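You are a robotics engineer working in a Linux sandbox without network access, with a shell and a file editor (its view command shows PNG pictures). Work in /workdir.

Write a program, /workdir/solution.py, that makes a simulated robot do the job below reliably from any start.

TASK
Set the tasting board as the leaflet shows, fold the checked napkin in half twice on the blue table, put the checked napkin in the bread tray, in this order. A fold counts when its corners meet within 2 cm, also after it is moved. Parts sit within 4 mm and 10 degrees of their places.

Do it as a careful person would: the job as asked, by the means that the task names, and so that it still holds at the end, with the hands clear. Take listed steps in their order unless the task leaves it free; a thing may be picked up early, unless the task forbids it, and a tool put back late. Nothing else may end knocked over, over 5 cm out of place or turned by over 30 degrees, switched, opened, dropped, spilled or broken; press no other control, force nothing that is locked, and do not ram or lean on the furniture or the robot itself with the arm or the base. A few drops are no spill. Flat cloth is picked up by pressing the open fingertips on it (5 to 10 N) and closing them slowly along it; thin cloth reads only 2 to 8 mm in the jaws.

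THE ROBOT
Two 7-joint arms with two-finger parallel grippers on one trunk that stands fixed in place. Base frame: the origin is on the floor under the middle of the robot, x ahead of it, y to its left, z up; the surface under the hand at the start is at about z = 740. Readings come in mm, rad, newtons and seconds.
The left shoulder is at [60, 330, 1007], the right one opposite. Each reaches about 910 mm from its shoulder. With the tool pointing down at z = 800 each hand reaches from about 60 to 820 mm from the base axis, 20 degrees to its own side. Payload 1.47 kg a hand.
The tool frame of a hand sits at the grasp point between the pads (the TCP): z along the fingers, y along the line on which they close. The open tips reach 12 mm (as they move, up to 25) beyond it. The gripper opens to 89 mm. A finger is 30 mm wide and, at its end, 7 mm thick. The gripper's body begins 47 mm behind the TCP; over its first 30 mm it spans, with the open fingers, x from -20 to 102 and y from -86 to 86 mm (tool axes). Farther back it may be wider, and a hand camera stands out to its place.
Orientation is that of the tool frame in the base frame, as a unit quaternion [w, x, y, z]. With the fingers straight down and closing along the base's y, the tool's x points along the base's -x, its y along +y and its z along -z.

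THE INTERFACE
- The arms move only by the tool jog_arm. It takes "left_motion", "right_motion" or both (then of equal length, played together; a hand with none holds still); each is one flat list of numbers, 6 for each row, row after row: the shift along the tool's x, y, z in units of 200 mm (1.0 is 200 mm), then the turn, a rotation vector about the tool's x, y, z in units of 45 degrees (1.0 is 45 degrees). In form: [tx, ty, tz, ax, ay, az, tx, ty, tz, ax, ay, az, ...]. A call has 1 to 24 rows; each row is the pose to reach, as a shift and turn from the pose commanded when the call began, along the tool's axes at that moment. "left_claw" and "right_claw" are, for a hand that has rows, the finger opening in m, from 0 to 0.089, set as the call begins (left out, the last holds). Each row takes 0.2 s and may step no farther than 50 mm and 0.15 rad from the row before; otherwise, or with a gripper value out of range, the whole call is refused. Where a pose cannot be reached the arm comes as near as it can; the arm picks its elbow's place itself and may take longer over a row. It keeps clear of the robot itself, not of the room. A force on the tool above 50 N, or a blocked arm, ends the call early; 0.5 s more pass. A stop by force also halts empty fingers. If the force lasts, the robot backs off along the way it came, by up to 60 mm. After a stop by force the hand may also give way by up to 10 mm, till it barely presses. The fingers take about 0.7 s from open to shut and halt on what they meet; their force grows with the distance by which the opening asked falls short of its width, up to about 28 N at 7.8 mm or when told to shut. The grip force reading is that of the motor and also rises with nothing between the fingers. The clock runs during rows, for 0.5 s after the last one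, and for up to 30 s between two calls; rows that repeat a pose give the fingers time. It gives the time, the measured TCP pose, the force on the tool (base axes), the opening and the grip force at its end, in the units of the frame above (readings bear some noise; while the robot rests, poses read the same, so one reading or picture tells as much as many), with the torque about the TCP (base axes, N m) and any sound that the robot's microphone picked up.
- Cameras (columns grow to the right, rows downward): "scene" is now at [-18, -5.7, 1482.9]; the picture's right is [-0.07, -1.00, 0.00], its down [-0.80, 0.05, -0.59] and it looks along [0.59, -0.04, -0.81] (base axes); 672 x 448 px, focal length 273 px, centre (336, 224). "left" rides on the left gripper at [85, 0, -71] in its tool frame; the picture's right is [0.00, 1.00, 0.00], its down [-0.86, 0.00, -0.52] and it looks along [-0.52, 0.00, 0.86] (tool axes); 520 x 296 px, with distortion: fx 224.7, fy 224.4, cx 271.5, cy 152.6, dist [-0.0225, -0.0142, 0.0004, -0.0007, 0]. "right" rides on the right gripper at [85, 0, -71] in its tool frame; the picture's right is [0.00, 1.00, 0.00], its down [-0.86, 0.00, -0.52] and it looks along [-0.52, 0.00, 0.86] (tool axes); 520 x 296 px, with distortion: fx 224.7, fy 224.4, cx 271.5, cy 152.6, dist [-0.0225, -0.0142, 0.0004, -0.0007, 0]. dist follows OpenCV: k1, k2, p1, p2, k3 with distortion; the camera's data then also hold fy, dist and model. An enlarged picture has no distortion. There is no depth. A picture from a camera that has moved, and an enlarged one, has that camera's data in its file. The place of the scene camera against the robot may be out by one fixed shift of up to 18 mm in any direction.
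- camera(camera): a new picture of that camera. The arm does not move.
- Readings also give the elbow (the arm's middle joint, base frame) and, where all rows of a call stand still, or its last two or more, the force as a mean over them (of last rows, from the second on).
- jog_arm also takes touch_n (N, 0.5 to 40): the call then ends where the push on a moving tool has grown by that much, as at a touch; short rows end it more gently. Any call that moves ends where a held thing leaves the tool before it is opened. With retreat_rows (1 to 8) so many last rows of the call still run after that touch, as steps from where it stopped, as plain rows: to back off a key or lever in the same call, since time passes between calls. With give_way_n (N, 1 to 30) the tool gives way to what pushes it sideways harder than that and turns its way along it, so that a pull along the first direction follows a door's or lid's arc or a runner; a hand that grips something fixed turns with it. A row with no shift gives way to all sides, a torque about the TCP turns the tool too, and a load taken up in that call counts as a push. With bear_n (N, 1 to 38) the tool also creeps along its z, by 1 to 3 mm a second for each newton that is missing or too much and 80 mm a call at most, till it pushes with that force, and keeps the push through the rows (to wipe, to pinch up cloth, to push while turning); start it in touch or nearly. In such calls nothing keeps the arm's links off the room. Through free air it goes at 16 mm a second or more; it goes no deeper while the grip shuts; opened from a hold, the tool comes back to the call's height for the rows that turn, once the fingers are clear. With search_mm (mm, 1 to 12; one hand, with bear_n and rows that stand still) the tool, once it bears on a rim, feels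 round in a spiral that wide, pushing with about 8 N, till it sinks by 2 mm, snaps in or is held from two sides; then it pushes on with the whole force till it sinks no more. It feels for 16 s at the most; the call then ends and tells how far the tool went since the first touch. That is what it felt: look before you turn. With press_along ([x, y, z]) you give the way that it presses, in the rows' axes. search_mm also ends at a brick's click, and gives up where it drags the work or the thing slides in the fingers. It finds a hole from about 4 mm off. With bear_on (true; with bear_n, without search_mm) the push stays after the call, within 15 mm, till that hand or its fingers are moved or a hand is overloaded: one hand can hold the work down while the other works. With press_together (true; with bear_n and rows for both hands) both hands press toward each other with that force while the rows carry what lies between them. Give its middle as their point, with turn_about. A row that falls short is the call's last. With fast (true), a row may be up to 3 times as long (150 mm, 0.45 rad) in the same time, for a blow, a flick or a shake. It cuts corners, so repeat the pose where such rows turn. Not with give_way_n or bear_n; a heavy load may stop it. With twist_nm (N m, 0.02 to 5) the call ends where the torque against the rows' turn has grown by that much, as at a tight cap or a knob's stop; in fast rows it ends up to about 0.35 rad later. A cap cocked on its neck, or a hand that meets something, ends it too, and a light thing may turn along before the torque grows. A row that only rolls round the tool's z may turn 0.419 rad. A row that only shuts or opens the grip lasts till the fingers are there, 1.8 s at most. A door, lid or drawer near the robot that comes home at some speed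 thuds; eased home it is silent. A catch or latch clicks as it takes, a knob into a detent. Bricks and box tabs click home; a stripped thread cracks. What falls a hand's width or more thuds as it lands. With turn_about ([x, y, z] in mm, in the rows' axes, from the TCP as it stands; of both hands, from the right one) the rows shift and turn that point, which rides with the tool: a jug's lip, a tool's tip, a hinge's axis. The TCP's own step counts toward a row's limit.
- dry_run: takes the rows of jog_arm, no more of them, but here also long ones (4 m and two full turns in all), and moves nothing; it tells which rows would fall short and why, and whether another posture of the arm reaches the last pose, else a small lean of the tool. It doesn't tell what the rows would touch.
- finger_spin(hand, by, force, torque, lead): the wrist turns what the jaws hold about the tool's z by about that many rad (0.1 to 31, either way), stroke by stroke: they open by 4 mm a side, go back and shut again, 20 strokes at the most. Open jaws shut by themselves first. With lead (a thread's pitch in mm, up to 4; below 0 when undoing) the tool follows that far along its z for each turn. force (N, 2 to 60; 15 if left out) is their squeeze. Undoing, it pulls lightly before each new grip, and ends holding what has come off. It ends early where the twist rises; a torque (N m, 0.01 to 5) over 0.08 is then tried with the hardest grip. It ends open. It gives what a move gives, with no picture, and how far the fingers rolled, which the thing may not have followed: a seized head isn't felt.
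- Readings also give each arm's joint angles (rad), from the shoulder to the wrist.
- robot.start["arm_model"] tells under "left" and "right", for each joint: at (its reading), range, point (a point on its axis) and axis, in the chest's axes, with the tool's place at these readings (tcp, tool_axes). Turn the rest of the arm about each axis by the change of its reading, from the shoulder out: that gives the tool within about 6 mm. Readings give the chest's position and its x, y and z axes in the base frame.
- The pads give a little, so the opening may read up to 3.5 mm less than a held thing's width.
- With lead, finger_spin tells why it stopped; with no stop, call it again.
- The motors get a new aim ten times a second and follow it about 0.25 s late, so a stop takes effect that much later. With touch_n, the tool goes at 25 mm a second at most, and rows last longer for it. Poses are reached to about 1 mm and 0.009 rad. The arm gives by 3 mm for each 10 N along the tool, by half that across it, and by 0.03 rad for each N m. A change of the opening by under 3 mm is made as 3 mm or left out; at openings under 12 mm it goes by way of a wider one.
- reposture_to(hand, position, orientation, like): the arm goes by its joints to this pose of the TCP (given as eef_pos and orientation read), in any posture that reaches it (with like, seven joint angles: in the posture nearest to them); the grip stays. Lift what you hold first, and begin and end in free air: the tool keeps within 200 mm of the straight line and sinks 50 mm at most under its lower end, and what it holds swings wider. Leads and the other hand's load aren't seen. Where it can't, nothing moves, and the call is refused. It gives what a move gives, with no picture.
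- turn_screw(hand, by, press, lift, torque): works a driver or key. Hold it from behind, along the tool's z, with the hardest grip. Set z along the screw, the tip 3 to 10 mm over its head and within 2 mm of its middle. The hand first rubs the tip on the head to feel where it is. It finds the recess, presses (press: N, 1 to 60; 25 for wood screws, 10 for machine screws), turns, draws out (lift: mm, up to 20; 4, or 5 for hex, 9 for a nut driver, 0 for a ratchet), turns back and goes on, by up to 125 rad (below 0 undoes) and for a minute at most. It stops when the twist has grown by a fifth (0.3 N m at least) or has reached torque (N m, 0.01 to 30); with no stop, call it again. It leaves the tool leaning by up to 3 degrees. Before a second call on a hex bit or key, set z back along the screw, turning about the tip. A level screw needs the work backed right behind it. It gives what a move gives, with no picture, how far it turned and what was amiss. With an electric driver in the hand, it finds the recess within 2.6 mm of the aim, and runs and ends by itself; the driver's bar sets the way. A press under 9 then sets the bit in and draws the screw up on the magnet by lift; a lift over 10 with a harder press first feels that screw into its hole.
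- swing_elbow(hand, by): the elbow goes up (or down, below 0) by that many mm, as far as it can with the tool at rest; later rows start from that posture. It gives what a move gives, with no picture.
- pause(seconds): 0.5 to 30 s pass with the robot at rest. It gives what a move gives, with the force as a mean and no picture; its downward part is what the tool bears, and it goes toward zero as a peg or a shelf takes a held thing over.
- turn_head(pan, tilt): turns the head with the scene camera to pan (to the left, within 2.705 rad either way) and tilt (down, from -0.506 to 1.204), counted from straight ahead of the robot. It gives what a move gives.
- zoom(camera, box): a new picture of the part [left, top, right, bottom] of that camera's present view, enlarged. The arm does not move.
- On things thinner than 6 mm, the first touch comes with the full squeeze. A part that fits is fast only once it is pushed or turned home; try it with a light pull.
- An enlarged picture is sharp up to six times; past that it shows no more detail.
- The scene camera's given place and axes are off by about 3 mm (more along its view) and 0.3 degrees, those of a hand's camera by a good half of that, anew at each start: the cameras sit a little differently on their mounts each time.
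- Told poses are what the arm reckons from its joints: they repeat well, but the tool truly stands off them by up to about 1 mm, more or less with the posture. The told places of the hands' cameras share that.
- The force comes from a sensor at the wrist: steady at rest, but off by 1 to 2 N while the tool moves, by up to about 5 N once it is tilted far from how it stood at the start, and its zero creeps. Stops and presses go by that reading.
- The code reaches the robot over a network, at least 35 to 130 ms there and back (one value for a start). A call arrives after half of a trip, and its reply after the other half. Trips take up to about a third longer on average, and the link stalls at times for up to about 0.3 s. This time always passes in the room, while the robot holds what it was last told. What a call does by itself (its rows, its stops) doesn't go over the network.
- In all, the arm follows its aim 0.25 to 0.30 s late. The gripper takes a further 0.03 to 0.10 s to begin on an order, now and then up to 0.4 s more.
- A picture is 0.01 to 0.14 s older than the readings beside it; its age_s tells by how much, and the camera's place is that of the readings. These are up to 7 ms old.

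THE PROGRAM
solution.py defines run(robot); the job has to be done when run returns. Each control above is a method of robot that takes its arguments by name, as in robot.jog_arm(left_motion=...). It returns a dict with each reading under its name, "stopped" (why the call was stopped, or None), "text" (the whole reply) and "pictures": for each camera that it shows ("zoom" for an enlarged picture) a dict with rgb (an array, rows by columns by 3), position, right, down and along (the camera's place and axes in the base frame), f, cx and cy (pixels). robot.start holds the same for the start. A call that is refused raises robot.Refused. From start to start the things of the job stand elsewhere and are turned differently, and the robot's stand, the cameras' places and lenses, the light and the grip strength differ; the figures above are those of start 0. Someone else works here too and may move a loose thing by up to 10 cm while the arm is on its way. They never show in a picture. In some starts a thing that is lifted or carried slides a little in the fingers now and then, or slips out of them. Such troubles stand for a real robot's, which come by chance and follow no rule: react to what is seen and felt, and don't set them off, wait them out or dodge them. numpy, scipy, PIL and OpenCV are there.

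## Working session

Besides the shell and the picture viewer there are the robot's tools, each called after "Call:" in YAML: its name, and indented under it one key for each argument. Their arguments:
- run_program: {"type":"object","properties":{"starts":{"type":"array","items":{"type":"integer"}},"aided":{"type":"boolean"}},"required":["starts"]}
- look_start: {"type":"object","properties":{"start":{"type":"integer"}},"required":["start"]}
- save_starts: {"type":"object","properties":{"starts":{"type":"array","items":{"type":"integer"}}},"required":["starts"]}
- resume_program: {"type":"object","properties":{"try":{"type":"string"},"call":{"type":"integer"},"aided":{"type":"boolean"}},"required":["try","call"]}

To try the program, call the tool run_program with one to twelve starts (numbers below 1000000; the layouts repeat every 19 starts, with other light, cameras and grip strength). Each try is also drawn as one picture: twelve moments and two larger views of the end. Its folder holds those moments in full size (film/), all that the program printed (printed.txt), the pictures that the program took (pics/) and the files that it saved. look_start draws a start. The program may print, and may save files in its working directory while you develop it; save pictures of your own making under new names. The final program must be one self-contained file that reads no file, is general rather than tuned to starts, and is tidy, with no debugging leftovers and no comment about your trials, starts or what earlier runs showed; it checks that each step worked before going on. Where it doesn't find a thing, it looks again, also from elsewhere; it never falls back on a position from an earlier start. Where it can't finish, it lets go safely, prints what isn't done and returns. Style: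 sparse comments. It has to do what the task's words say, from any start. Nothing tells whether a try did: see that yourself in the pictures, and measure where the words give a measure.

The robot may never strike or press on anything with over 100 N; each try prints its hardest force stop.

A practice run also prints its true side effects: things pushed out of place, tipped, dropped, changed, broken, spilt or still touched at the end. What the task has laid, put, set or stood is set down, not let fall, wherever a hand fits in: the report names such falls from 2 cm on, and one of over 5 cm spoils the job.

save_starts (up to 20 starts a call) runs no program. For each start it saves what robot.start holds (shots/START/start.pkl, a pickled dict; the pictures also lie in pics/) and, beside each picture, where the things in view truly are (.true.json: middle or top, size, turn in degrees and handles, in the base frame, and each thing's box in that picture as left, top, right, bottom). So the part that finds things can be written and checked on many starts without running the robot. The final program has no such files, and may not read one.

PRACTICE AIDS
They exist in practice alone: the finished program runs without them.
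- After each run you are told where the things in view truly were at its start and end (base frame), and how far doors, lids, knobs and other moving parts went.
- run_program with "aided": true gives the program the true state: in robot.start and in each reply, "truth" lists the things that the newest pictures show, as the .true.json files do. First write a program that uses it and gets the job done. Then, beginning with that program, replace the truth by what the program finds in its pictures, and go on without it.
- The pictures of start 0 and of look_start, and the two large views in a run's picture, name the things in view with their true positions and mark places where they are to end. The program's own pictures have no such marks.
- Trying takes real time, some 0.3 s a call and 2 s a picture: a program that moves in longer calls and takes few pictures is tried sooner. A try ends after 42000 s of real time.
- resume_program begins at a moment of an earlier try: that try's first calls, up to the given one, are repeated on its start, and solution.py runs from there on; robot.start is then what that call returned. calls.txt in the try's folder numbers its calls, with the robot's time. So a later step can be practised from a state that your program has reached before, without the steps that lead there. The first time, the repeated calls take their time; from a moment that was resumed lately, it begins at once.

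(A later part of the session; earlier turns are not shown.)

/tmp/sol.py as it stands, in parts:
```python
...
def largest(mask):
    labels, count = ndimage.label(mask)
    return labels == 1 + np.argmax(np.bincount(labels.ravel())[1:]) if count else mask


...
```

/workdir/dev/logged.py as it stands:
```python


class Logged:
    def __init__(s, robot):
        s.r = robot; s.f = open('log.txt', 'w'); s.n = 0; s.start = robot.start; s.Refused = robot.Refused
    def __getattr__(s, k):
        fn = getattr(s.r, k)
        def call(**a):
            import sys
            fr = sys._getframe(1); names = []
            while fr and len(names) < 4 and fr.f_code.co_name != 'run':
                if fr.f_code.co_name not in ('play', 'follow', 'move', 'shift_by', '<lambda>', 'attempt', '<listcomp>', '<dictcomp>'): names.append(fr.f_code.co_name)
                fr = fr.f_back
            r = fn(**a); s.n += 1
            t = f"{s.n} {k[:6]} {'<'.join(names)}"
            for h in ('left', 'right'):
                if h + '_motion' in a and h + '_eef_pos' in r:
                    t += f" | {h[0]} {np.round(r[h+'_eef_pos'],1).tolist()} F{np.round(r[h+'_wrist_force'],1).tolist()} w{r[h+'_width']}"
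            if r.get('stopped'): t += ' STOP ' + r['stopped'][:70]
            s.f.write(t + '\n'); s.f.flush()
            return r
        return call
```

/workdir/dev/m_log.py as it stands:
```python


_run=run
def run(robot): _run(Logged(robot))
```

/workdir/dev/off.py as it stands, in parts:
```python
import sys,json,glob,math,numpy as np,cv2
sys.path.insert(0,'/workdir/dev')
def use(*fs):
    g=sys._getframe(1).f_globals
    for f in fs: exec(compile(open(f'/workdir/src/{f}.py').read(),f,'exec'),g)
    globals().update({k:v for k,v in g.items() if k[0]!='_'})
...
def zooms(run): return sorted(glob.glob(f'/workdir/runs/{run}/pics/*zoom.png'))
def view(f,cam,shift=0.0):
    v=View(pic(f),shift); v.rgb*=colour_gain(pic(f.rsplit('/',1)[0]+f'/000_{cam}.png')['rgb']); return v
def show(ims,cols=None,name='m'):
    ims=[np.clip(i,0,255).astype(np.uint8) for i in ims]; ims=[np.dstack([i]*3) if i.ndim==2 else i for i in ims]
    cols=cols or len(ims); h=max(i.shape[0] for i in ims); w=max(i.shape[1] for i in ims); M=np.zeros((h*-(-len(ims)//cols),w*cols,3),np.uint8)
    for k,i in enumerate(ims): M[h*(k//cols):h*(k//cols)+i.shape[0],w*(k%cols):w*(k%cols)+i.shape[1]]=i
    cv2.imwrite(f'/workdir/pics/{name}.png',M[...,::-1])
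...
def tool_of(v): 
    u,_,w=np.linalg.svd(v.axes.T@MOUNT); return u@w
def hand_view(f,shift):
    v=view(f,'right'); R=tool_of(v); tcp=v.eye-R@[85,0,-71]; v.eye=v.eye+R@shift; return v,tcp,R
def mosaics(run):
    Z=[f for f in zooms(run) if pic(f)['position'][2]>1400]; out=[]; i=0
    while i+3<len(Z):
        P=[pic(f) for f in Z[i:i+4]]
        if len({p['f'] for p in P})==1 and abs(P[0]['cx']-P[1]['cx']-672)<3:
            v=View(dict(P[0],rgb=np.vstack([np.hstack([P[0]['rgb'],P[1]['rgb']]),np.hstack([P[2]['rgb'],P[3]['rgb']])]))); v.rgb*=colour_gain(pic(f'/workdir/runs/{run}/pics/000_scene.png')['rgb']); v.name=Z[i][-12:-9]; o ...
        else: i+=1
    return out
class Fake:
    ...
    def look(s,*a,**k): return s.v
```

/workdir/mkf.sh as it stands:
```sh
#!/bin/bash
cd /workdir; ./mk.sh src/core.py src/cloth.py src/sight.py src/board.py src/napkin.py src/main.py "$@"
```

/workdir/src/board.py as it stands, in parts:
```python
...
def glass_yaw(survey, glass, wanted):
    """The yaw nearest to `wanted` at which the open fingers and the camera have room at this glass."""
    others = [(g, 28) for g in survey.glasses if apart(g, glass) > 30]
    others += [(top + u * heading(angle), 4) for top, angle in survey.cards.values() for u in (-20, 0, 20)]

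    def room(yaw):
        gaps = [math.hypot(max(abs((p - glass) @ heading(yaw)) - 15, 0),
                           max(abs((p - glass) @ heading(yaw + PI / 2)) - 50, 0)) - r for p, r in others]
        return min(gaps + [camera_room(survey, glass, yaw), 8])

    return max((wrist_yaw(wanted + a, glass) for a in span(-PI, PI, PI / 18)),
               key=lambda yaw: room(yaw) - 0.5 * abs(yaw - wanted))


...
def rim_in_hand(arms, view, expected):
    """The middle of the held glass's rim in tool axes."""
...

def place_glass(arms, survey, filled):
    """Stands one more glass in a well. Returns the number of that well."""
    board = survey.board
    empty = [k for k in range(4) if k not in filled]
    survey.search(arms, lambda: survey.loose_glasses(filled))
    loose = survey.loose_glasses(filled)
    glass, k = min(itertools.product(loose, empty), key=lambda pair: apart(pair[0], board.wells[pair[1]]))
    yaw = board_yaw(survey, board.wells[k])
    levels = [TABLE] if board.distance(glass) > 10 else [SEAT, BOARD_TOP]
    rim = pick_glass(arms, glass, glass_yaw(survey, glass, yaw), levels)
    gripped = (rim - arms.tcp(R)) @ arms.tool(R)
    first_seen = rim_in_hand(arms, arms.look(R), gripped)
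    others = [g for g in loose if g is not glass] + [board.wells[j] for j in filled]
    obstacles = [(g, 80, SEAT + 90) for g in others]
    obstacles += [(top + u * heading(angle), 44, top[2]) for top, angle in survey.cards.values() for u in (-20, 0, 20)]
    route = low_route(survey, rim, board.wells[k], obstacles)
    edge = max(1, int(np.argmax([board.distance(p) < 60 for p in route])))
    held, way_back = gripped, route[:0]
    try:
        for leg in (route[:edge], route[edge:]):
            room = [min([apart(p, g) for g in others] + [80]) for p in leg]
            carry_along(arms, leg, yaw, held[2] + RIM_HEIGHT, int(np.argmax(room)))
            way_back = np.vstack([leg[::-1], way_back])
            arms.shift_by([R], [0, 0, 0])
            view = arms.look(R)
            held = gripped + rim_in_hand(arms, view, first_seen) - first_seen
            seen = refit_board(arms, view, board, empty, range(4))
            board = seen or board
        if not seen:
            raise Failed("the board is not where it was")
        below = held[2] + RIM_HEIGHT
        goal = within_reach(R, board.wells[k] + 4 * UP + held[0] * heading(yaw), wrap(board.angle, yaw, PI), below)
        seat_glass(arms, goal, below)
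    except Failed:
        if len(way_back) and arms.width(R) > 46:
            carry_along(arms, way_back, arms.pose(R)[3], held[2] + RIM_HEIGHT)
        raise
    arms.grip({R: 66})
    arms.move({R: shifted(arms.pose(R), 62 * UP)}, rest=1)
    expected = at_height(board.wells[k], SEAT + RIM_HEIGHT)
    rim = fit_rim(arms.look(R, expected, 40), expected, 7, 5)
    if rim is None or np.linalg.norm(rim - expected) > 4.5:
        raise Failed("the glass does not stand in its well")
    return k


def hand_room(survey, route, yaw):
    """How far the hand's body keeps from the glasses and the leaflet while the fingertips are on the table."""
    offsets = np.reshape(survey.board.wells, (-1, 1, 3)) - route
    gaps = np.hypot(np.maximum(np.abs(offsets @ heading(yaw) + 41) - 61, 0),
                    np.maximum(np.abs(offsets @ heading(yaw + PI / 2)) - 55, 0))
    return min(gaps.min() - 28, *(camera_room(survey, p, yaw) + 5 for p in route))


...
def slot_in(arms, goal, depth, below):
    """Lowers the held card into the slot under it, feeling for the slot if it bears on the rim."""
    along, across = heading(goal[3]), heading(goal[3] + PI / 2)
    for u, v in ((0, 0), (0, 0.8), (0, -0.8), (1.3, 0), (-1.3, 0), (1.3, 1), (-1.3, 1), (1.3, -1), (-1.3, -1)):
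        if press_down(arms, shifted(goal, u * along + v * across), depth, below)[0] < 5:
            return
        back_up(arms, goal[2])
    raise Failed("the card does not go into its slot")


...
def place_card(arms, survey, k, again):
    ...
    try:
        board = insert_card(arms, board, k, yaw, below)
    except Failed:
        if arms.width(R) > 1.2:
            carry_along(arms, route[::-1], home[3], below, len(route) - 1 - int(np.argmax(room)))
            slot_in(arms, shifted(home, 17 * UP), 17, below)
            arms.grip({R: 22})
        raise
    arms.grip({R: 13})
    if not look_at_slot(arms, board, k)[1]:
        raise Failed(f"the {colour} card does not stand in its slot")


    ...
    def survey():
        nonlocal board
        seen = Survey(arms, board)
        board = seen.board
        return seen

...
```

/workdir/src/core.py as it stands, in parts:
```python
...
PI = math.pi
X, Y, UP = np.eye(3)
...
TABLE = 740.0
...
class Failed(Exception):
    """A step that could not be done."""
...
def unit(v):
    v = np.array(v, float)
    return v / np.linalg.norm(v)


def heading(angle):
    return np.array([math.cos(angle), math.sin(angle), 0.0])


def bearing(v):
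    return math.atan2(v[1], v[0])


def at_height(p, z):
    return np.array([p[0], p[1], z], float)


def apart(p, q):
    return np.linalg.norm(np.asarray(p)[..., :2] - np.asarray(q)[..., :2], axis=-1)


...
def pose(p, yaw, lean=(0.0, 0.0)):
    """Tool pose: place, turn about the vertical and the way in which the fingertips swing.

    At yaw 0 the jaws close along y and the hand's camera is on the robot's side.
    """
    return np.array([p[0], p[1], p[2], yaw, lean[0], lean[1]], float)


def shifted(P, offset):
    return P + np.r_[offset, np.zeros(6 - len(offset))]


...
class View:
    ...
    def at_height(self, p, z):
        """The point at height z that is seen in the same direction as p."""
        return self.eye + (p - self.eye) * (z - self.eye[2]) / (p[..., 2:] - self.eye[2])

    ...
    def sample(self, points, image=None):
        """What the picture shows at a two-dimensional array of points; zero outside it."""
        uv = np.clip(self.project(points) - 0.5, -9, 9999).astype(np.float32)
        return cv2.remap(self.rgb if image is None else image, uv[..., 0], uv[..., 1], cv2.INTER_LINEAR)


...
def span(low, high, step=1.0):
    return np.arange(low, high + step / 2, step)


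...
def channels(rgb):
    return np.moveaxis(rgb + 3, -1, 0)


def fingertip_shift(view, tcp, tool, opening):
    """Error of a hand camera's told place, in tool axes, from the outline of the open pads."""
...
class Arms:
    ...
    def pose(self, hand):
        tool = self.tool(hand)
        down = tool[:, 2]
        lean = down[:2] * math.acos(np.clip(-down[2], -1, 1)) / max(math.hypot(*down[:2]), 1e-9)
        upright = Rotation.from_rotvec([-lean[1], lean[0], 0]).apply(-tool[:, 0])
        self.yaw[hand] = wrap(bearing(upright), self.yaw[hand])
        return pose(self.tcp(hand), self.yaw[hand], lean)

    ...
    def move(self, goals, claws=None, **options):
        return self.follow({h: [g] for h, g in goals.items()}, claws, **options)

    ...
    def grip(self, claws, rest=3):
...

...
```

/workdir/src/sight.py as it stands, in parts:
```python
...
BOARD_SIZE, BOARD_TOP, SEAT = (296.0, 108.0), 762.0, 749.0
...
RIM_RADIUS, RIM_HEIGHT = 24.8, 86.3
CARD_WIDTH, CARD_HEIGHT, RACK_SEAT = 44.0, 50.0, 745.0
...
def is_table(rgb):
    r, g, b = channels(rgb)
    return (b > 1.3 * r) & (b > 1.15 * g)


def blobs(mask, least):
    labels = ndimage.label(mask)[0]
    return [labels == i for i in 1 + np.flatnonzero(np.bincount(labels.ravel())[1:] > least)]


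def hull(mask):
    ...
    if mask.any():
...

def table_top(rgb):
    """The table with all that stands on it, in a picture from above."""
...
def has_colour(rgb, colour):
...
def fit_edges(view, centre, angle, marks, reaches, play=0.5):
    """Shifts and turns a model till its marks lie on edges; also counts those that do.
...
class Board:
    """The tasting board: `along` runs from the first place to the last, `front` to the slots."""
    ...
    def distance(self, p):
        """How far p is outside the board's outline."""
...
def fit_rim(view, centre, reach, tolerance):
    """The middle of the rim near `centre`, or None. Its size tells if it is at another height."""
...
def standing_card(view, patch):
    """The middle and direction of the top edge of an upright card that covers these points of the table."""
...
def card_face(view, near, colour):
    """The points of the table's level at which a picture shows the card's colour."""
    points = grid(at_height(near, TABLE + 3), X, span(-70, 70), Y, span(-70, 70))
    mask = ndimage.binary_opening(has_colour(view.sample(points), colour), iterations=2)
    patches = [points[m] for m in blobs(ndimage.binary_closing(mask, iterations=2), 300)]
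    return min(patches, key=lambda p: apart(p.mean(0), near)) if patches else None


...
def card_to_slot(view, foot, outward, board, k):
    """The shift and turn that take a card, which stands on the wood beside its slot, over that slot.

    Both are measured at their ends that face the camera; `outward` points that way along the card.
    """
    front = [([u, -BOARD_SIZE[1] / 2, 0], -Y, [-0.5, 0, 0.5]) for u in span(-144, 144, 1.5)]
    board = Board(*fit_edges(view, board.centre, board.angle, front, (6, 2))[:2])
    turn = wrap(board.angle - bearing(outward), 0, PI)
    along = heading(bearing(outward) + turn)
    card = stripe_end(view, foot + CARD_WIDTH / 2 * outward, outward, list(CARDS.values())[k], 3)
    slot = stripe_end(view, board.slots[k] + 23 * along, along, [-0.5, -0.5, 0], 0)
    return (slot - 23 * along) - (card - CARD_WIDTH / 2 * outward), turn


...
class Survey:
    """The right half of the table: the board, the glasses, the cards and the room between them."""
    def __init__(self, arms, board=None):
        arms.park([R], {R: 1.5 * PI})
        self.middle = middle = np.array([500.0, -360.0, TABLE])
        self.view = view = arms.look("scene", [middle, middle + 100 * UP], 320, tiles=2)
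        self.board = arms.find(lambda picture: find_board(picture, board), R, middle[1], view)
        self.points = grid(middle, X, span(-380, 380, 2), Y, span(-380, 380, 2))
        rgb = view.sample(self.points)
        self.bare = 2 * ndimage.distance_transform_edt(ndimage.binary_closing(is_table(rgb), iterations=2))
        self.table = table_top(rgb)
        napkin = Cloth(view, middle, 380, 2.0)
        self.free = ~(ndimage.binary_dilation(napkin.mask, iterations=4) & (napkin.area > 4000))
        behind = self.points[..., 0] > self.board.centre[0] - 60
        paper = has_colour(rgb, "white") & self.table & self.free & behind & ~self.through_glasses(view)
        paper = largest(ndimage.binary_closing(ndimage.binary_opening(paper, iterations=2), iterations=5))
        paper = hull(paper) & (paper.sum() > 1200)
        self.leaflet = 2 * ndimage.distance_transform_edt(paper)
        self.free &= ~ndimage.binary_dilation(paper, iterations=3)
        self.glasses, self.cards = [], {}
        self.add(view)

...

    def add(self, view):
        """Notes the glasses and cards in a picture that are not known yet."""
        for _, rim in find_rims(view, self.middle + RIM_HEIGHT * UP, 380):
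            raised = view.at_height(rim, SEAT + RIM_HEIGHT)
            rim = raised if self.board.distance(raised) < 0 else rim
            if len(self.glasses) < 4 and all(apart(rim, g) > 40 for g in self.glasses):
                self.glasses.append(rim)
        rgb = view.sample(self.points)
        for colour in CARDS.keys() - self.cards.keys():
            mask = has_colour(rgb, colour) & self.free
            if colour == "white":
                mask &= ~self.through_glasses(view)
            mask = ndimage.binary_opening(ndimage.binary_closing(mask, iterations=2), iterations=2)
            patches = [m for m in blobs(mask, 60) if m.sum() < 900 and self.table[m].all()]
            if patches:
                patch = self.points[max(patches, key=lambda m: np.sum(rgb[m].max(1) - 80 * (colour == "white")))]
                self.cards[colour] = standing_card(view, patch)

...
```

View /workdir/pics/m.png

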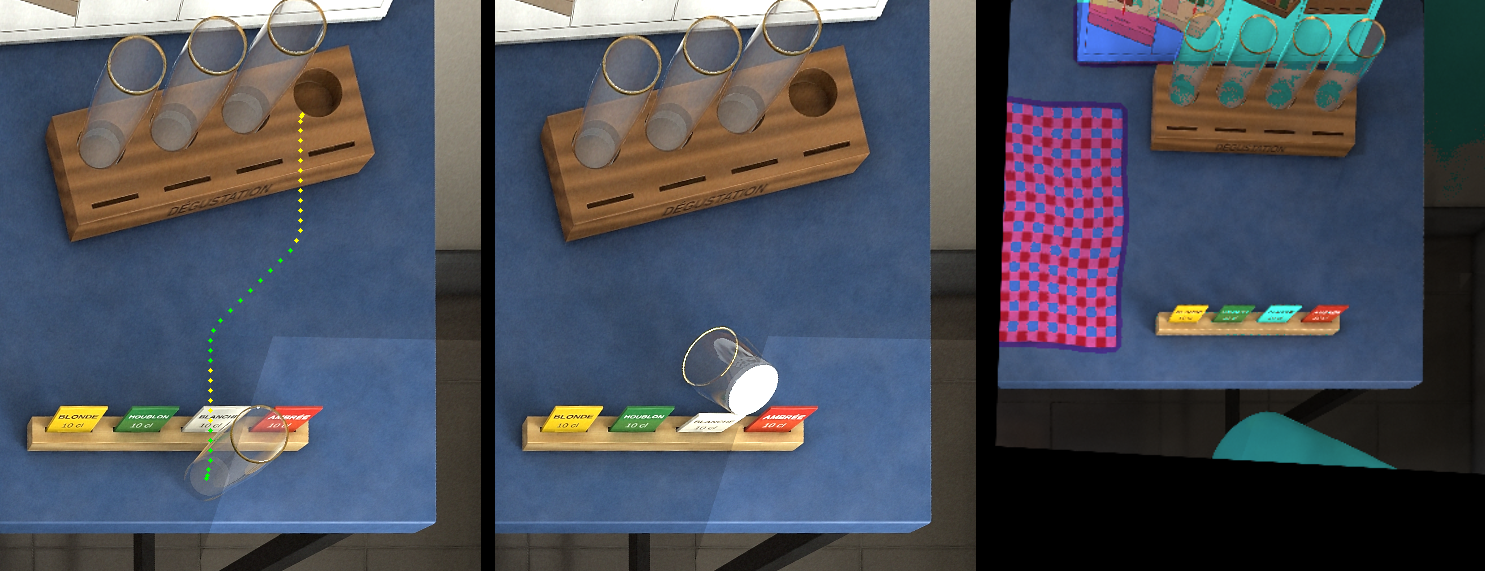

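```bash
cd /workdir
python3 - <<'E'
s=open('src/sight.py').read()
s=s.replace('''def blobs(mask, least):''','''def is_wood(rgb):
    r, g, b = channels(rgb)
    return (r > 1.3 * b) & (g > 1.08 * b) & (r < 2.2 * g)


def blobs(mask, least):''')
s=s.replace('''    r, g, b = channels(rgb)
    wood = ((r > 1.3 * b) & (g > 1.08 * b) & (r < 2.2 * g) & table_top(rgb)).astype(np.float32)
''','''    wood = (is_wood(rgb) & table_top(rgb)).astype(np.float32)
''')
old=s[s.index('        behind = self.points[..., 0]'):s.index('    def add(self, view):')]
new='''        paper = self.find_leaflet(rgb)
        self.leaflet = 2 * ndimage.distance_transform_edt(paper)
        self.free &= ~ndimage.binary_dilation(paper, iterations=3)
        self.rack = self.find_rack(rgb)
        self.glasses, self.cards = [], {}
        self.add(view)

    def through_glasses(self, view):
        sights = [view.at_height(self.points, z) for z in span(SEAT, SEAT + 90, 10)]
        return np.any([apart(points, well) < 31 for points in sights for well in self.board.wells], 0)

    def find_leaflet(self, rgb):
        behind = self.points[..., 0] > self.board.centre[0] - 60
        white = ndimage.binary_opening(has_colour(rgb, "white") & self.table & self.free & behind, iterations=2)
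        paper = white & largest(ndimage.binary_closing(white, iterations=5)) & ~self.through_glasses(self.view)
        return hull(ndimage.binary_opening(paper, iterations=2)) & (paper.sum() > 1000)

    def find_rack(self, rgb):
        """Points along the middle of the cards' rack."""
        points = self.view.at_height(self.points, TABLE + 10)
        wood = is_wood(rgb) & self.table & self.free & (self.board.distance(points) > 20)
        wood = ndimage.binary_opening(wood & ~has_colour(rgb, "yellow"), iterations=2)
        points = points[wood & largest(ndimage.binary_dilation(wood, iterations=15))]
        if len(points) < 200:
            raise Failed("the cards' rack is not in sight")
        middle, along = points.mean(0), heading(bearing(np.linalg.eigh(np.cov(points[:, :2].T))[1][:, 1]))
        return np.array([middle + u * along for u in span(*np.percentile((points - middle) @ along, [2, 98]), 10)])

'''
s=s.replace(old,new)
s=s.replace('''            if patches:
                patch = self.points[max(patches, key=lambda m: np.sum(rgb[m].max(1) - 80 * (colour == "white")))]
''','''            in_rack = [m for m in patches if apart(self.rack, standing_card(view, self.points[m])[0]).min() < 15]
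            if patches:
                patch = max(in_rack or patches, key=lambda m: np.sum(rgb[m].max(1) - 80 * (colour == "white")))
''').replace("self.cards[colour] = standing_card(view, patch)","self.cards[colour] = standing_card(view, self.points[patch])")
s=s.replace("ndimage.binary_closing(mask, iterations=2), 300)]","ndimage.binary_closing(mask, iterations=2), 300) if m.sum() < 4000]")
open('src/sight.py','w').write(s)

s=open('src/board.py').read()
s=s.replace('''    others = [(g, 28) for g in survey.glasses if apart(g, glass) > 30]
    others += [(top + u * heading(angle), 4) for top, angle in survey.cards.values() for u in (-20, 0, 20)]
''','''    others = [(g, 28) for g in survey.glasses if apart(g, glass) > 30] + [(p, 4) for p in survey.rack]
''')
s=s.replace('''    obstacles = [(g, 80, SEAT + 90) for g in others]
    obstacles += [(top + u * heading(angle), 44, top[2]) for top, angle in survey.cards.values() for u in (-20, 0, 20)]
''','''    obstacles = [(g, 80, SEAT + 90) for g in others] + [(p, 44, RACK_SEAT + CARD_HEIGHT) for p in survey.rack]
''')
old=s[s.index('''    arms.grip({R: 66})
    arms.move({R: shifted(arms.pose(R), 62 * UP)}'''):s.index('def hand_room')]
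s=s.replace(old,'''    release_glass(arms, board.wells[k])
    return k


''')
s=s.replace('''def place_glass(arms, survey, filled):''','''def release_glass(arms, well):
    """Lets go of the glass in its well and looks at it; if it leans, moves its foot under it."""
    seated, upright = arms.pose(R), at_height(well, SEAT + RIM_HEIGHT)
    for allowed in (4.5, 4.5, 6, 12):
        arms.grip({R: 66})
        arms.move({R: shifted(seated, 62 * UP)}, {R: 76}, rest=1)
        rim = fit_rim(arms.look(R, upright, 45), upright, 10, 5)
        off = np.inf if rim is None else np.linalg.norm(rim - upright)
        if off < allowed:
            return
        if off > 18 or arms.move({R: seated}, touch_n=4):
            break
        arms.grip({R: 42})
        seated = shifted(seated, 2.5 * unit(at_height(rim - upright, 0)))
        arms.move({R: seated}, rest=1)
    raise Failed("the glass does not stand in its well")


def place_glass(arms, survey, filled):''')
s=s.replace('''            held = gripped + rim_in_hand(arms, view, first_seen) - first_seen
''','''            slid = rim_in_hand(arms, view, first_seen) - first_seen
            held = gripped + slid * (np.linalg.norm(slid) > 4)
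''')
s=s.replace('''    arms.grip({R: 13})
''','''    lean = 0.06 * board.front  # keeps the opening finger off the glass
    arms.move({R: shifted(arms.pose(R), np.r_[52 * lean, 0, -lean[:2]])}, {R: 13}, rest=3)
''')
open('src/board.py','w').write(s)
E
cat > /tmp/t.py <<'E'
import sys; sys.path.insert(0,'/workdir/dev')
from off import *
use('core','cloth','sight','board','napkin')
import glob
from multiprocessing import Pool
class F2(Fake):
    def find(s,f,h,y,v): return f(v)
def job(r):
  r=r.split('/')[-1]; M=mosaics(r); b=None; t=r; im=None
  for i,v in enumerate(M[:8]):
    if i in (0,7) and b: continue
    try: s=Survey(F2(v),b)
    except Failed as e: t+=' '+str(e); continue
    b=s.board
    d=[round(apart(s.rack,p).min()) for p,a in s.cards.values()]
    if i in (1,3,5): t+=f' | {s.rack[0][:2].round().astype(int)}{s.rack[-1][:2].round().astype(int)}{d}'.replace(', ',',')
    if i==5:
        im=v.sample(s.points)*1.3; im[s.leaflet>0]*=[1,.4,1]
        for p in s.rack: cv2.circle(im,tuple(((p-s.points[0,0])[1::-1]/2).astype(int)),1,(255,0,0),-1)
        im=cv2.resize(im[::-1,::-1],None,fx=.55,fy=.55,interpolation=cv2.INTER_AREA)
  return t,im
with Pool(4) as P: out=P.map(job,sorted(glob.glob('/workdir/runs/106_start*')+glob.glob('/workdir/runs/112_start*'))+['103_start102','103_start105'])
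for t,_ in out: print(t)
show([i for _,i in out if i is not None],6)
E
python3 /tmp/t.py
```

```text
106_start101 | [ 320 -551][ 321 -281][4,5,4,6] | [ 320 -553][ 322 -283][4,4,5,6] | [ 320 -553][ 322 -283][5,4,5,6]
106_start103 | [ 328 -462][ 331 -192][4,5,5,5] | [ 328 -462][ 331 -192][4,5,5,5] | [ 328 -461][ 330 -192][4,3,5,5]
106_start104 | [ 262 -400][ 262 -140][5,6,3,6] | [ 262 -400][ 262 -140][5,6,3,6] | [ 262 -400][ 262 -140][5,6,3,6]
106_start107 | [ 324 -410][ 326 -150][4,5,4,5] | [ 324 -410][ 326 -150][4,5,4,5] | [ 324 -410][ 326 -150][4,5,4,5]
106_start109 | [ 371 -355][374 -85][4,7,5,5] | [ 371 -355][374 -85][4,7,4,5] | [ 371 -355][373 -85][4,3,5,5]
106_start110 | [ 376 -416][ 376 -146][4,5,5,5] | [ 376 -416][ 376 -146][4,4,5,5] | [ 376 -416][ 376 -146][4,5,5,5]
106_start111 | [ 366 -473][ 369 -203][4,3,5,6] | [ 366 -473][ 369 -203][4,3,5,6] | [ 366 -473][ 369 -203][4,3,5,6]
106_start112 | [ 420 -446][ 423 -186][5,4,4,6] | [ 420 -446][ 423 -186][5,4,4,6] | [ 420 -446][ 422 -186][5,5,4,6]
112_start112 | [ 420 -446][ 423 -186][5,4,4,6] | [ 420 -446][ 423 -186][5,4,4,6] | [ 420 -446][ 422 -186][5,5,4,6]
112_start113 | [ 370 -458][ 372 -188][5,4,5,6] | [ 370 -458][ 372 -188][5,4,5,6] | [ 370 -458][ 372 -188][5,5,5,6]
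112_start114 | [ 356 -494][ 358 -224][139,6,4,8] | [ 357 -494][ 358 -234][114,6,3,8] | [ 356 -493][ 358 -233][6,3,6]
112_start115 | [ 259 -412][ 261 -142][4,4,4,7] | [ 259 -412][ 261 -142][4,5,4,7] | [ 259 -412][ 261 -142][4,5,5,6]
112_start116 | [ 357 -549][ 360 -279][3,4,3,6] | [ 357 -550][ 360 -280][4,3,5,5] | [ 357 -550][ 360 -280][4,3,5,5]
112_start117 | [ 308 -509][ 311 -239][4,4,4,5] | [ 308 -509][ 311 -239][4,3,4,5] | [ 308 -509][ 310 -239][4,3,4,5]
112_start118 | [ 314 -448][ 317 -188][4,6,3,6] | [ 314 -448][ 317 -188][4,6,3,6] | [ 314 -448][ 317 -188][4,6,3,6]
112_start119 | [ 372 -503][ 374 -233][4,4,5,6] | [ 372 -503][ 374 -233][4,4,5,6] | [ 373 -503][ 374 -233][4,4,5,6]
103_start102 | [ 374 -393][ 376 -133][5,5,3,5] | [ 374 -394][ 376 -134][5,5,3,6] | [ 374 -394][ 376 -134][5,5,3,6]
103_start105 | [ 381 -416][ 387 -156][4,3,3,7] | [ 381 -416][ 387 -156][4,3,4,7] | [ 381 -416][ 387 -156][4,3,3,7]
```

View /workdir/pics/m.png

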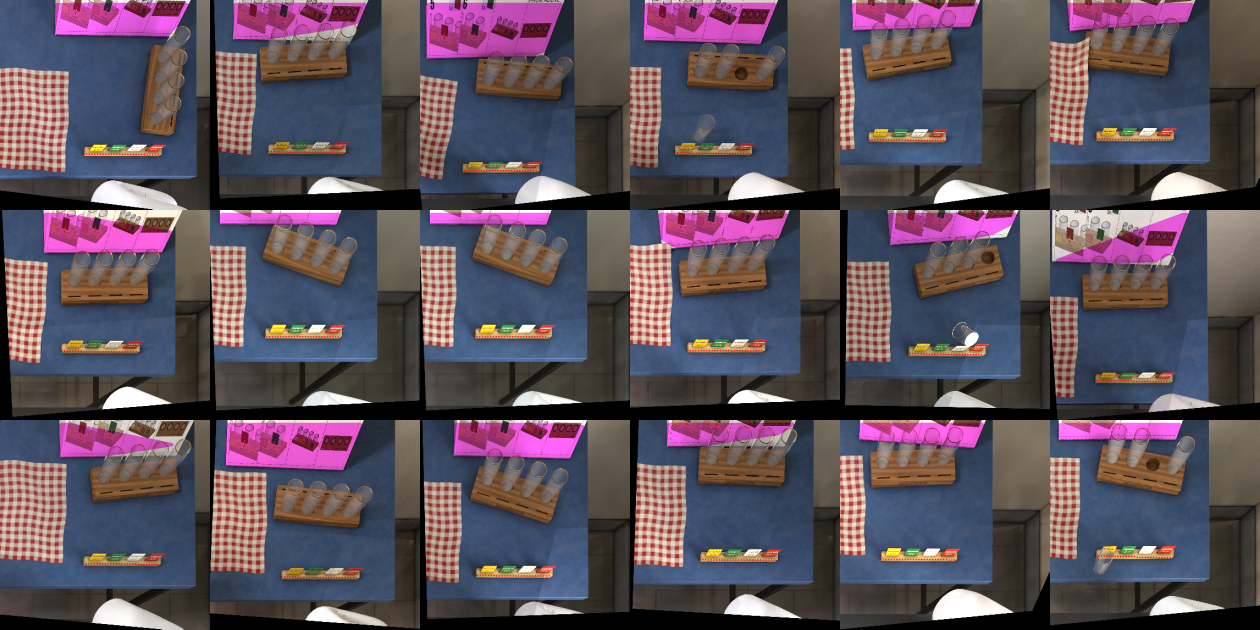

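```bash
cd /workdir; grep -c "def release_glass\|def find_rack" src/board.py src/sight.py
grep -n "make_safe" -B9 runs/106_start109/log.txt | cut -c1-140 | sed 's/^[0-9]*[-:]//' | grep -v "rise<" | head -12; echo; grep "press_down<\|insert_card\|make_safe" runs/106_start101/log.txt | grep -v "seat_glass\|settle\|back_up\|STOP" | cut -c1-125 | sed -n 1,42p
```

```text
src/board.py:1
src/sight.py:1
146 jog_ar drag_card<lay_card_ready<pick_card<place_card | r [658.5, -47.6, 764.6] F[2.9, 0.5, 4.2] w0.0
147 jog_ar drag_card<lay_card_ready<pick_card<place_card | r [569.4, -60.2, 764.2] F[2.1, 1.3, 3.1] w0.0
148 jog_ar drag_card<lay_card_ready<pick_card<place_card | r [530.1, -139.9, 764.6] F[0.0, 2.7, 3.9] w0.0
149 jog_ar drag_card<lay_card_ready<pick_card<place_card | r [530.0, -230.1, 764.4] F[-0.1, 2.7, 3.7] w0.0
150 jog_ar drag_card<lay_card_ready<pick_card<place_card | r [480.1, -299.8, 764.5] F[1.2, 2.2, 3.0] w0.0
152 jog_ar travel<look_at_card<lay_card_ready<pick_card | r [480.5, -299.5, 915.5] F[-0.3, 0.5, 0.0] w54.0
153 jog_ar look_at_card<lay_card_ready<pick_card<place_card | r [439.5, -300.4, 880.6] F[0.5, 0.6, -0.3] w54.0
154 zoom look<look_at_card<lay_card_ready<pick_card
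155 jog_ar make_safe<set_board | l [260.2, 599.8, 960.4] F[0.0, 0.0, 0.0] w88.8
156 jog_ar make_safe<set_board | r [439.7, -300.7, 914.8] F[-0.1, 0.7, -0.3] w54.0

150 jog_ar insert_card<place_card<set_board | r [420.7, -596.9, 833.4] F[-0.2, 0.2, -0.2] w2.9
151 camera look<insert_card<place_card<set_board
157 jog_ar press_down<insert_card<place_card<set_board | r [421.1, -598.4, 819.8] F[0.0, -0.5, 2.8] w2.9
158 zoom look<insert_card<place_card<set_board
165 jog_ar press_down<slot_in<insert_card<place_card | r [423.3, -589.7, 806.6] F[-1.1, 0.7, 3.5] w2.9
192 jog_ar insert_card<place_card<set_board | r [491.7, -605.4, 835.4] F[-0.1, 0.2, -0.6] w2.9
193 camera look<insert_card<place_card<set_board
199 jog_ar press_down<insert_card<place_card<set_board | r [492.2, -607.6, 820.7] F[0.2, 0.8, 3.2] w2.9
200 zoom look<insert_card<place_card<set_board
207 jog_ar press_down<slot_in<insert_card<place_card | r [497.0, -595.9, 820.5] F[-0.3, -0.2, 4.2] w2.9
214 jog_ar press_down<slot_in<insert_card<place_card | r [495.9, -596.7, 820.6] F[-0.9, 0.8, 3.4] w2.9
221 jog_ar press_down<slot_in<insert_card<place_card | r [495.6, -595.8, 820.6] F[-1.1, 1.0, 5.0] w2.9
228 jog_ar press_down<slot_in<insert_card<place_card | r [494.7, -595.6, 820.4] F[0.6, 0.2, 2.5] w2.9
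235 jog_ar press_down<slot_in<insert_card<place_card | r [497.4, -596.3, 820.4] F[0.0, -0.4, 2.3] w2.9
242 jog_ar press_down<slot_in<insert_card<place_card | r [494.1, -596.3, 820.2] F[-1.0, 0.7, 4.6] w2.9
249 jog_ar press_down<slot_in<insert_card<place_card | r [497.6, -597.2, 820.3] F[-1.5, 0.7, 4.5] w2.9
256 jog_ar press_down<slot_in<insert_card<place_card | r [495.3, -594.8, 820.2] F[-0.3, -0.5, 3.8] w2.9
263 jog_ar press_down<slot_in<insert_card<place_card | r [497.4, -595.7, 819.9] F[-1.4, 0.6, 5.1] w2.9
273 jog_ar press_down<slot_in<place_card<set_board | r [318.7, -326.2, 814.0] F[-0.2, -0.3, 4.3] w2.9
280 jog_ar press_down<slot_in<place_card<set_board | r [318.0, -326.0, 814.1] F[-0.3, -0.6, 3.9] w2.9
287 jog_ar press_down<slot_in<place_card<set_board | r [320.0, -326.4, 804.2] F[0.0, -0.4, -0.6] w2.9
289 jog_ar make_safe<set_board | l [260.4, 599.3, 959.8] F[-0.5, 0.4, -0.1] w88.9
290 jog_ar make_safe<set_board | r [319.6, -326.8, 915.3] F[-0.1, 0.2, -0.7] w22.0
315 jog_ar insert_card<place_card<set_board | r [492.2, -605.5, 833.9] F[-0.2, -0.4, -0.7] w2.9
316 camera look<insert_card<place_card<set_board
322 jog_ar press_down<insert_card<place_card<set_board | r [492.1, -607.6, 819.9] F[0.4, -0.2, 3.3] w2.9
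323 zoom look<insert_card<place_card<set_board
330 jog_ar press_down<slot_in<insert_card<place_card | r [494.5, -599.0, 809.8] F[-0.2, -0.4, -0.4] w2.9
357 jog_ar insert_card<place_card<set_board | r [564.1, -615.0, 833.7] F[0.3, -0.1, -0.5] w2.9
358 camera look<insert_card<place_card<set_board
364 jog_ar press_down<insert_card<place_card<set_board | r [564.0, -617.5, 820.0] F[0.3, -0.7, 3.8] w2.9
365 zoom look<insert_card<place_card<set_board
372 jog_ar press_down<slot_in<insert_card<place_card | r [566.0, -607.8, 806.9] F[-1.1, -0.6, 3.0] w2.9
399 jog_ar insert_card<place_card<set_board | r [635.5, -623.6, 833.8] F[0.2, 0.0, -0.7] w2.9
400 camera look<insert_card<place_card<set_board
406 jog_ar press_down<insert_card<place_card<set_board | r [636.0, -626.2, 819.6] F[-0.7, 0.1, 4.9] w2.9
407 zoom look<insert_card<place_card<set_board
414 jog_ar press_down<slot_in<insert_card<place_card | r [637.1, -617.3, 806.9] F[0.1, 0.1, 3.4] w2.9
```

```bash
cd /workdir && cat > /tmp/t.py <<'E'
import sys; sys.path.insert(0,'/workdir/dev')
from off import *
use('core','cloth','sight','board','napkin')
r='106_start101'
calls=[int(l.split()[0]) for l in open(f'/workdir/runs/{r}/calls.txt') if l.split()[-1]=='zoom']
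Z=dict(zip(calls,zooms(r)))
v=view(Z[1],'right'); T=tool_of(v); sh,_=fingertip_shift(v,v.eye-T@[85,0,-71],T,88.8)
b=Board(np.array([534.5,-564,762.]),math.radians(-7.2)); ims=[]
for c in (200,323):
    v,tcp,T=hand_view(Z[c],sh); foot=at_height(tcp+58*T[:,2],762); out=unit(at_height(T[:,0],0))
    front = [([u, -54, 0], -Y, [-0.5, 0, 0.5]) for u in span(-144, 144, 1.5)]
    for d in (0,2,-2):
        bb=Board(b.centre+d*b.front,b.angle); print(c,d,np.round(card_to_slot(v,foot,out,bb,1)[0],1), fit_edges(v,bb.centre,bb.angle,front,(6,2)))
    ims.append(v.rgb*1.3)
show(ims,2)
E
python3 /tmp/t.py
```

```text
200 0 [ 3.  12.4  0. ] (array([ 534.63060119, -563.28064895,  762.        ]), np.float64(-0.23477831547782618), np.int64(12))
200 2 [2.3 8.6 0. ] (array([ 534.55342321, -563.57639879,  762.        ]), np.float64(-0.13512713111808675), np.int64(32))
200 -2 [ 3.  12.4  0. ] (array([ 534.63052894, -563.28105278,  762.        ]), np.float64(-0.2348343016599702), np.int64(12))
323 0 [2.1 8.5 0. ] (array([ 534.58730125, -563.3099582 ,  762.        ]), np.float64(-0.13447548953986527), np.int64(31))
323 2 [2.1 8.5 0. ] (array([ 534.58728728, -563.30969703,  762.        ]), np.float64(-0.1344913160738159), np.int64(31))
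323 -2 [2.1 8.5 0. ] (array([ 534.58730123, -563.30995835,  762.        ]), np.float64(-0.13447555761638574), np.int64(31))
```

View /workdir/pics/m.png

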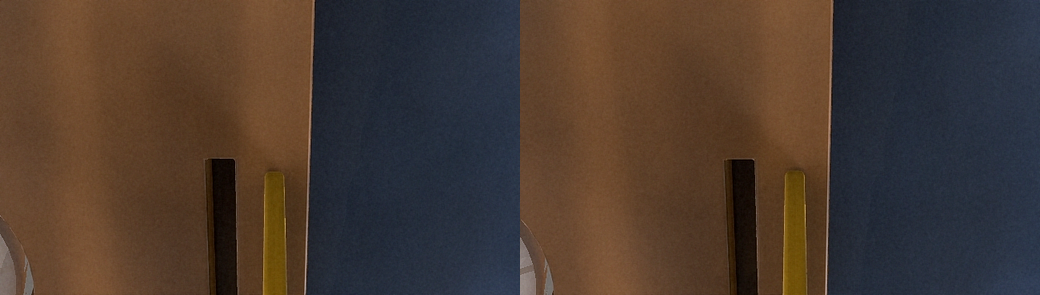

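```bash
cd /workdir && sed -i 's/front = \[(\[u, -BOARD_SIZE\[1\] \/ 2, 0\], -Y, \[-0.5, 0, 0.5\])/front = [([u, -BOARD_SIZE[1] \/ 2, 0], -Y, [-0.5, 0, 0])/' src/sight.py && grep -n "front = \[" src/sight.py && cat > /tmp/t.py <<'E'
import sys; sys.path.insert(0,'/workdir/dev')
from off import *
use('core','cloth','sight','board','napkin')
B={'106_start101':(534.5,-564,-7.2),'106_start104':(585,-340,85),'106_start107':(601.5,-334,88),'106_start110':(661,-244.5,-96),'112_start117':(560,-362.5,84),'112_start118':(599,-326,-107),'106_start112':(696,-337,71),'112_start115':(582,-243,-89)}
for r,(x,y,a) in B.items():
    calls=[int(l.split()[0]) for l in open(f'/workdir/runs/{r}/calls.txt') if l.split()[-1]=='zoom']
    Z=dict(zip(calls,zooms(r)))
    v=view(Z[1],'right'); T=tool_of(v); sh,_=fingertip_shift(v,v.eye-T@[85,0,-71],T,88.8)
    b=Board(np.array([x,y,762.]),math.radians(a)); t=r
    for k,c in enumerate([int(l.split()[0]) for l in open(f'/workdir/runs/{r}/log.txt') if 'zoom look<insert_card' in l]):
        v,tcp,T=hand_view(Z[c],sh); o=[]
        for mix in ([-0.5,0,0.5],[-0.5,0,0]):
            front = [([u, -54, 0], -Y, mix) for u in span(-144, 144, 1.5)]
            F=[fit_edges(v,b.centre+d*b.front,b.angle,front,(6,2)) for d in (2,0,-2)]
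            o.append([((tcp+22*T[:,0]-f[0])@heading(f[1]-PI/2),math.degrees(f[1])-a) for f in F])
        o=np.array(o); t+=f' | {o[1,0,0]-o[0,0,0]:.2f} {np.abs(o[0,:,1]).max():.1f}>{np.abs(o[1,:,1]).max():.1f}'
    print(t)
E
python3 /tmp/t.py; ./mkf.sh dev/logged.py dev/m_log.py
```

```text
236:    front = [([u, -BOARD_SIZE[1] / 2, 0], -Y, [-0.5, 0, 0]) for u in span(-144, 144, 1.5)]
106_start101 | -0.15 0.3>0.0 | -0.15 6.3>0.1 | -0.15 0.5>0.1 | -0.16 0.4>0.1 | -0.14 0.4>13.1
106_start104 | -0.00 0.3>0.1 | -0.01 0.3>0.1 | -0.01 0.3>0.2 | -0.07 0.2>0.6
106_start107 | 0.01 0.6>6.8 | -0.00 0.7>0.5 | -0.02 0.7>0.4 | 0.00 0.7>0.2
106_start110 | -0.11 1.4>1.1 | -0.11 0.4>0.4 | -0.10 0.4>0.5 | -0.14 2.7>0.1
112_start117 | 1.41 0.1>5.3 | 1.11 0.4>4.7 | -0.04 0.3>0.1 | -0.03 0.3>0.3
112_start118 | -0.11 0.3>0.2 | -0.10 0.0>0.1 | -0.09 0.1>0.1 | -0.11 0.2>0.1
106_start112 | -0.00 0.7>5.8 | -0.03 0.7>5.6 | -0.06 0.8>0.3
112_start115 | -0.16 0.2>0.1 | -0.16 0.0>0.2 | -0.17 0.1>0.3 | -0.17 0.1>0.3
```

```bash
cd /workdir && python3 - <<'E'
s=open('src/sight.py').read()
s=s.replace('''    front = [([u, -BOARD_SIZE[1] / 2, 0], -Y, [-0.5, 0, 0]) for u in span(-144, 144, 1.5)]
''','''    past_card = [(foot + d * outward - board.centre) @ board.along for d in span(25, 48, 0.5)]
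    front = [([u, -BOARD_SIZE[1] / 2, 0], -Y, [-0.5, 0, 0.5]) for u in past_card if abs(u) < 146]
''')
open('src/sight.py','w').write(s)
t=open('/tmp/t.py').read()
t=t.replace("for mix in ([-0.5,0,0.5],[-0.5,0,0]):","for us in (span(-144,144,1.5),[(tcp+d*T[:,0]-b.centre)@b.along for d in span(25,48,.5)]):").replace("-Y, mix) for u in span(-144, 144, 1.5)]","-Y, [-.5,0,.5]) for u in us if abs(u)<146]")
open('/tmp/t.py','w').write(t)
E
python3 /tmp/t.py
```

```text
106_start101 | -0.01 0.3>0.3 | -0.03 6.3>0.4 | -0.02 0.5>0.5 | 0.01 0.4>0.5 | -0.03 0.4>0.2
106_start104 | -0.01 0.3>0.2 | 0.01 0.3>0.4 | -0.01 0.3>0.3 | 0.05 0.2>0.0
106_start107 | -0.03 0.6>0.4 | 0.01 0.7>0.8 | -0.01 0.7>0.6 | -0.01 0.7>0.6
106_start110 | 3.50 1.4>0.0 | 0.03 0.4>0.1 | -0.03 0.4>0.4 | 0.00 2.7>0.1
112_start117 | -0.04 0.1>0.0 | -0.01 0.4>0.3 | -0.03 0.3>0.1 | -0.02 0.3>0.2
112_start118 | -0.02 0.3>0.1 | 0.02 0.0>0.1 | -0.00 0.1>0.1 | -0.00 0.2>0.1
106_start112 | -0.03 0.7>0.6 | -0.06 0.7>0.5 | -0.03 0.8>0.7
112_start115 | -0.02 0.2>0.2 | -0.00 0.0>0.0 | -0.03 0.1>0.2 | 0.02 0.1>0.0
```

```bash
cd /workdir && python3 - <<'E'
s=open('src/board.py').read()
s=s.replace('''    for u, v in ((0, 0), (0, 0.8), (0, -0.8), (1.3, 0), (-1.3, 0), (1.3, 1), (-1.3, 1), (1.3, -1), (-1.3, -1)):
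''','''    for u, v in [*itertools.product((0, 1.3, -1.3), (0, 0.9, -0.9)), (0, 2.2), (0, -2.2)]:
''')
open('src/board.py','w').write(s)
E
./mkf.sh dev/logged.py dev/m_log.py; python3 -c "import ast;ast.parse(open('solution.py').read())"
```

```text
(no output)
```

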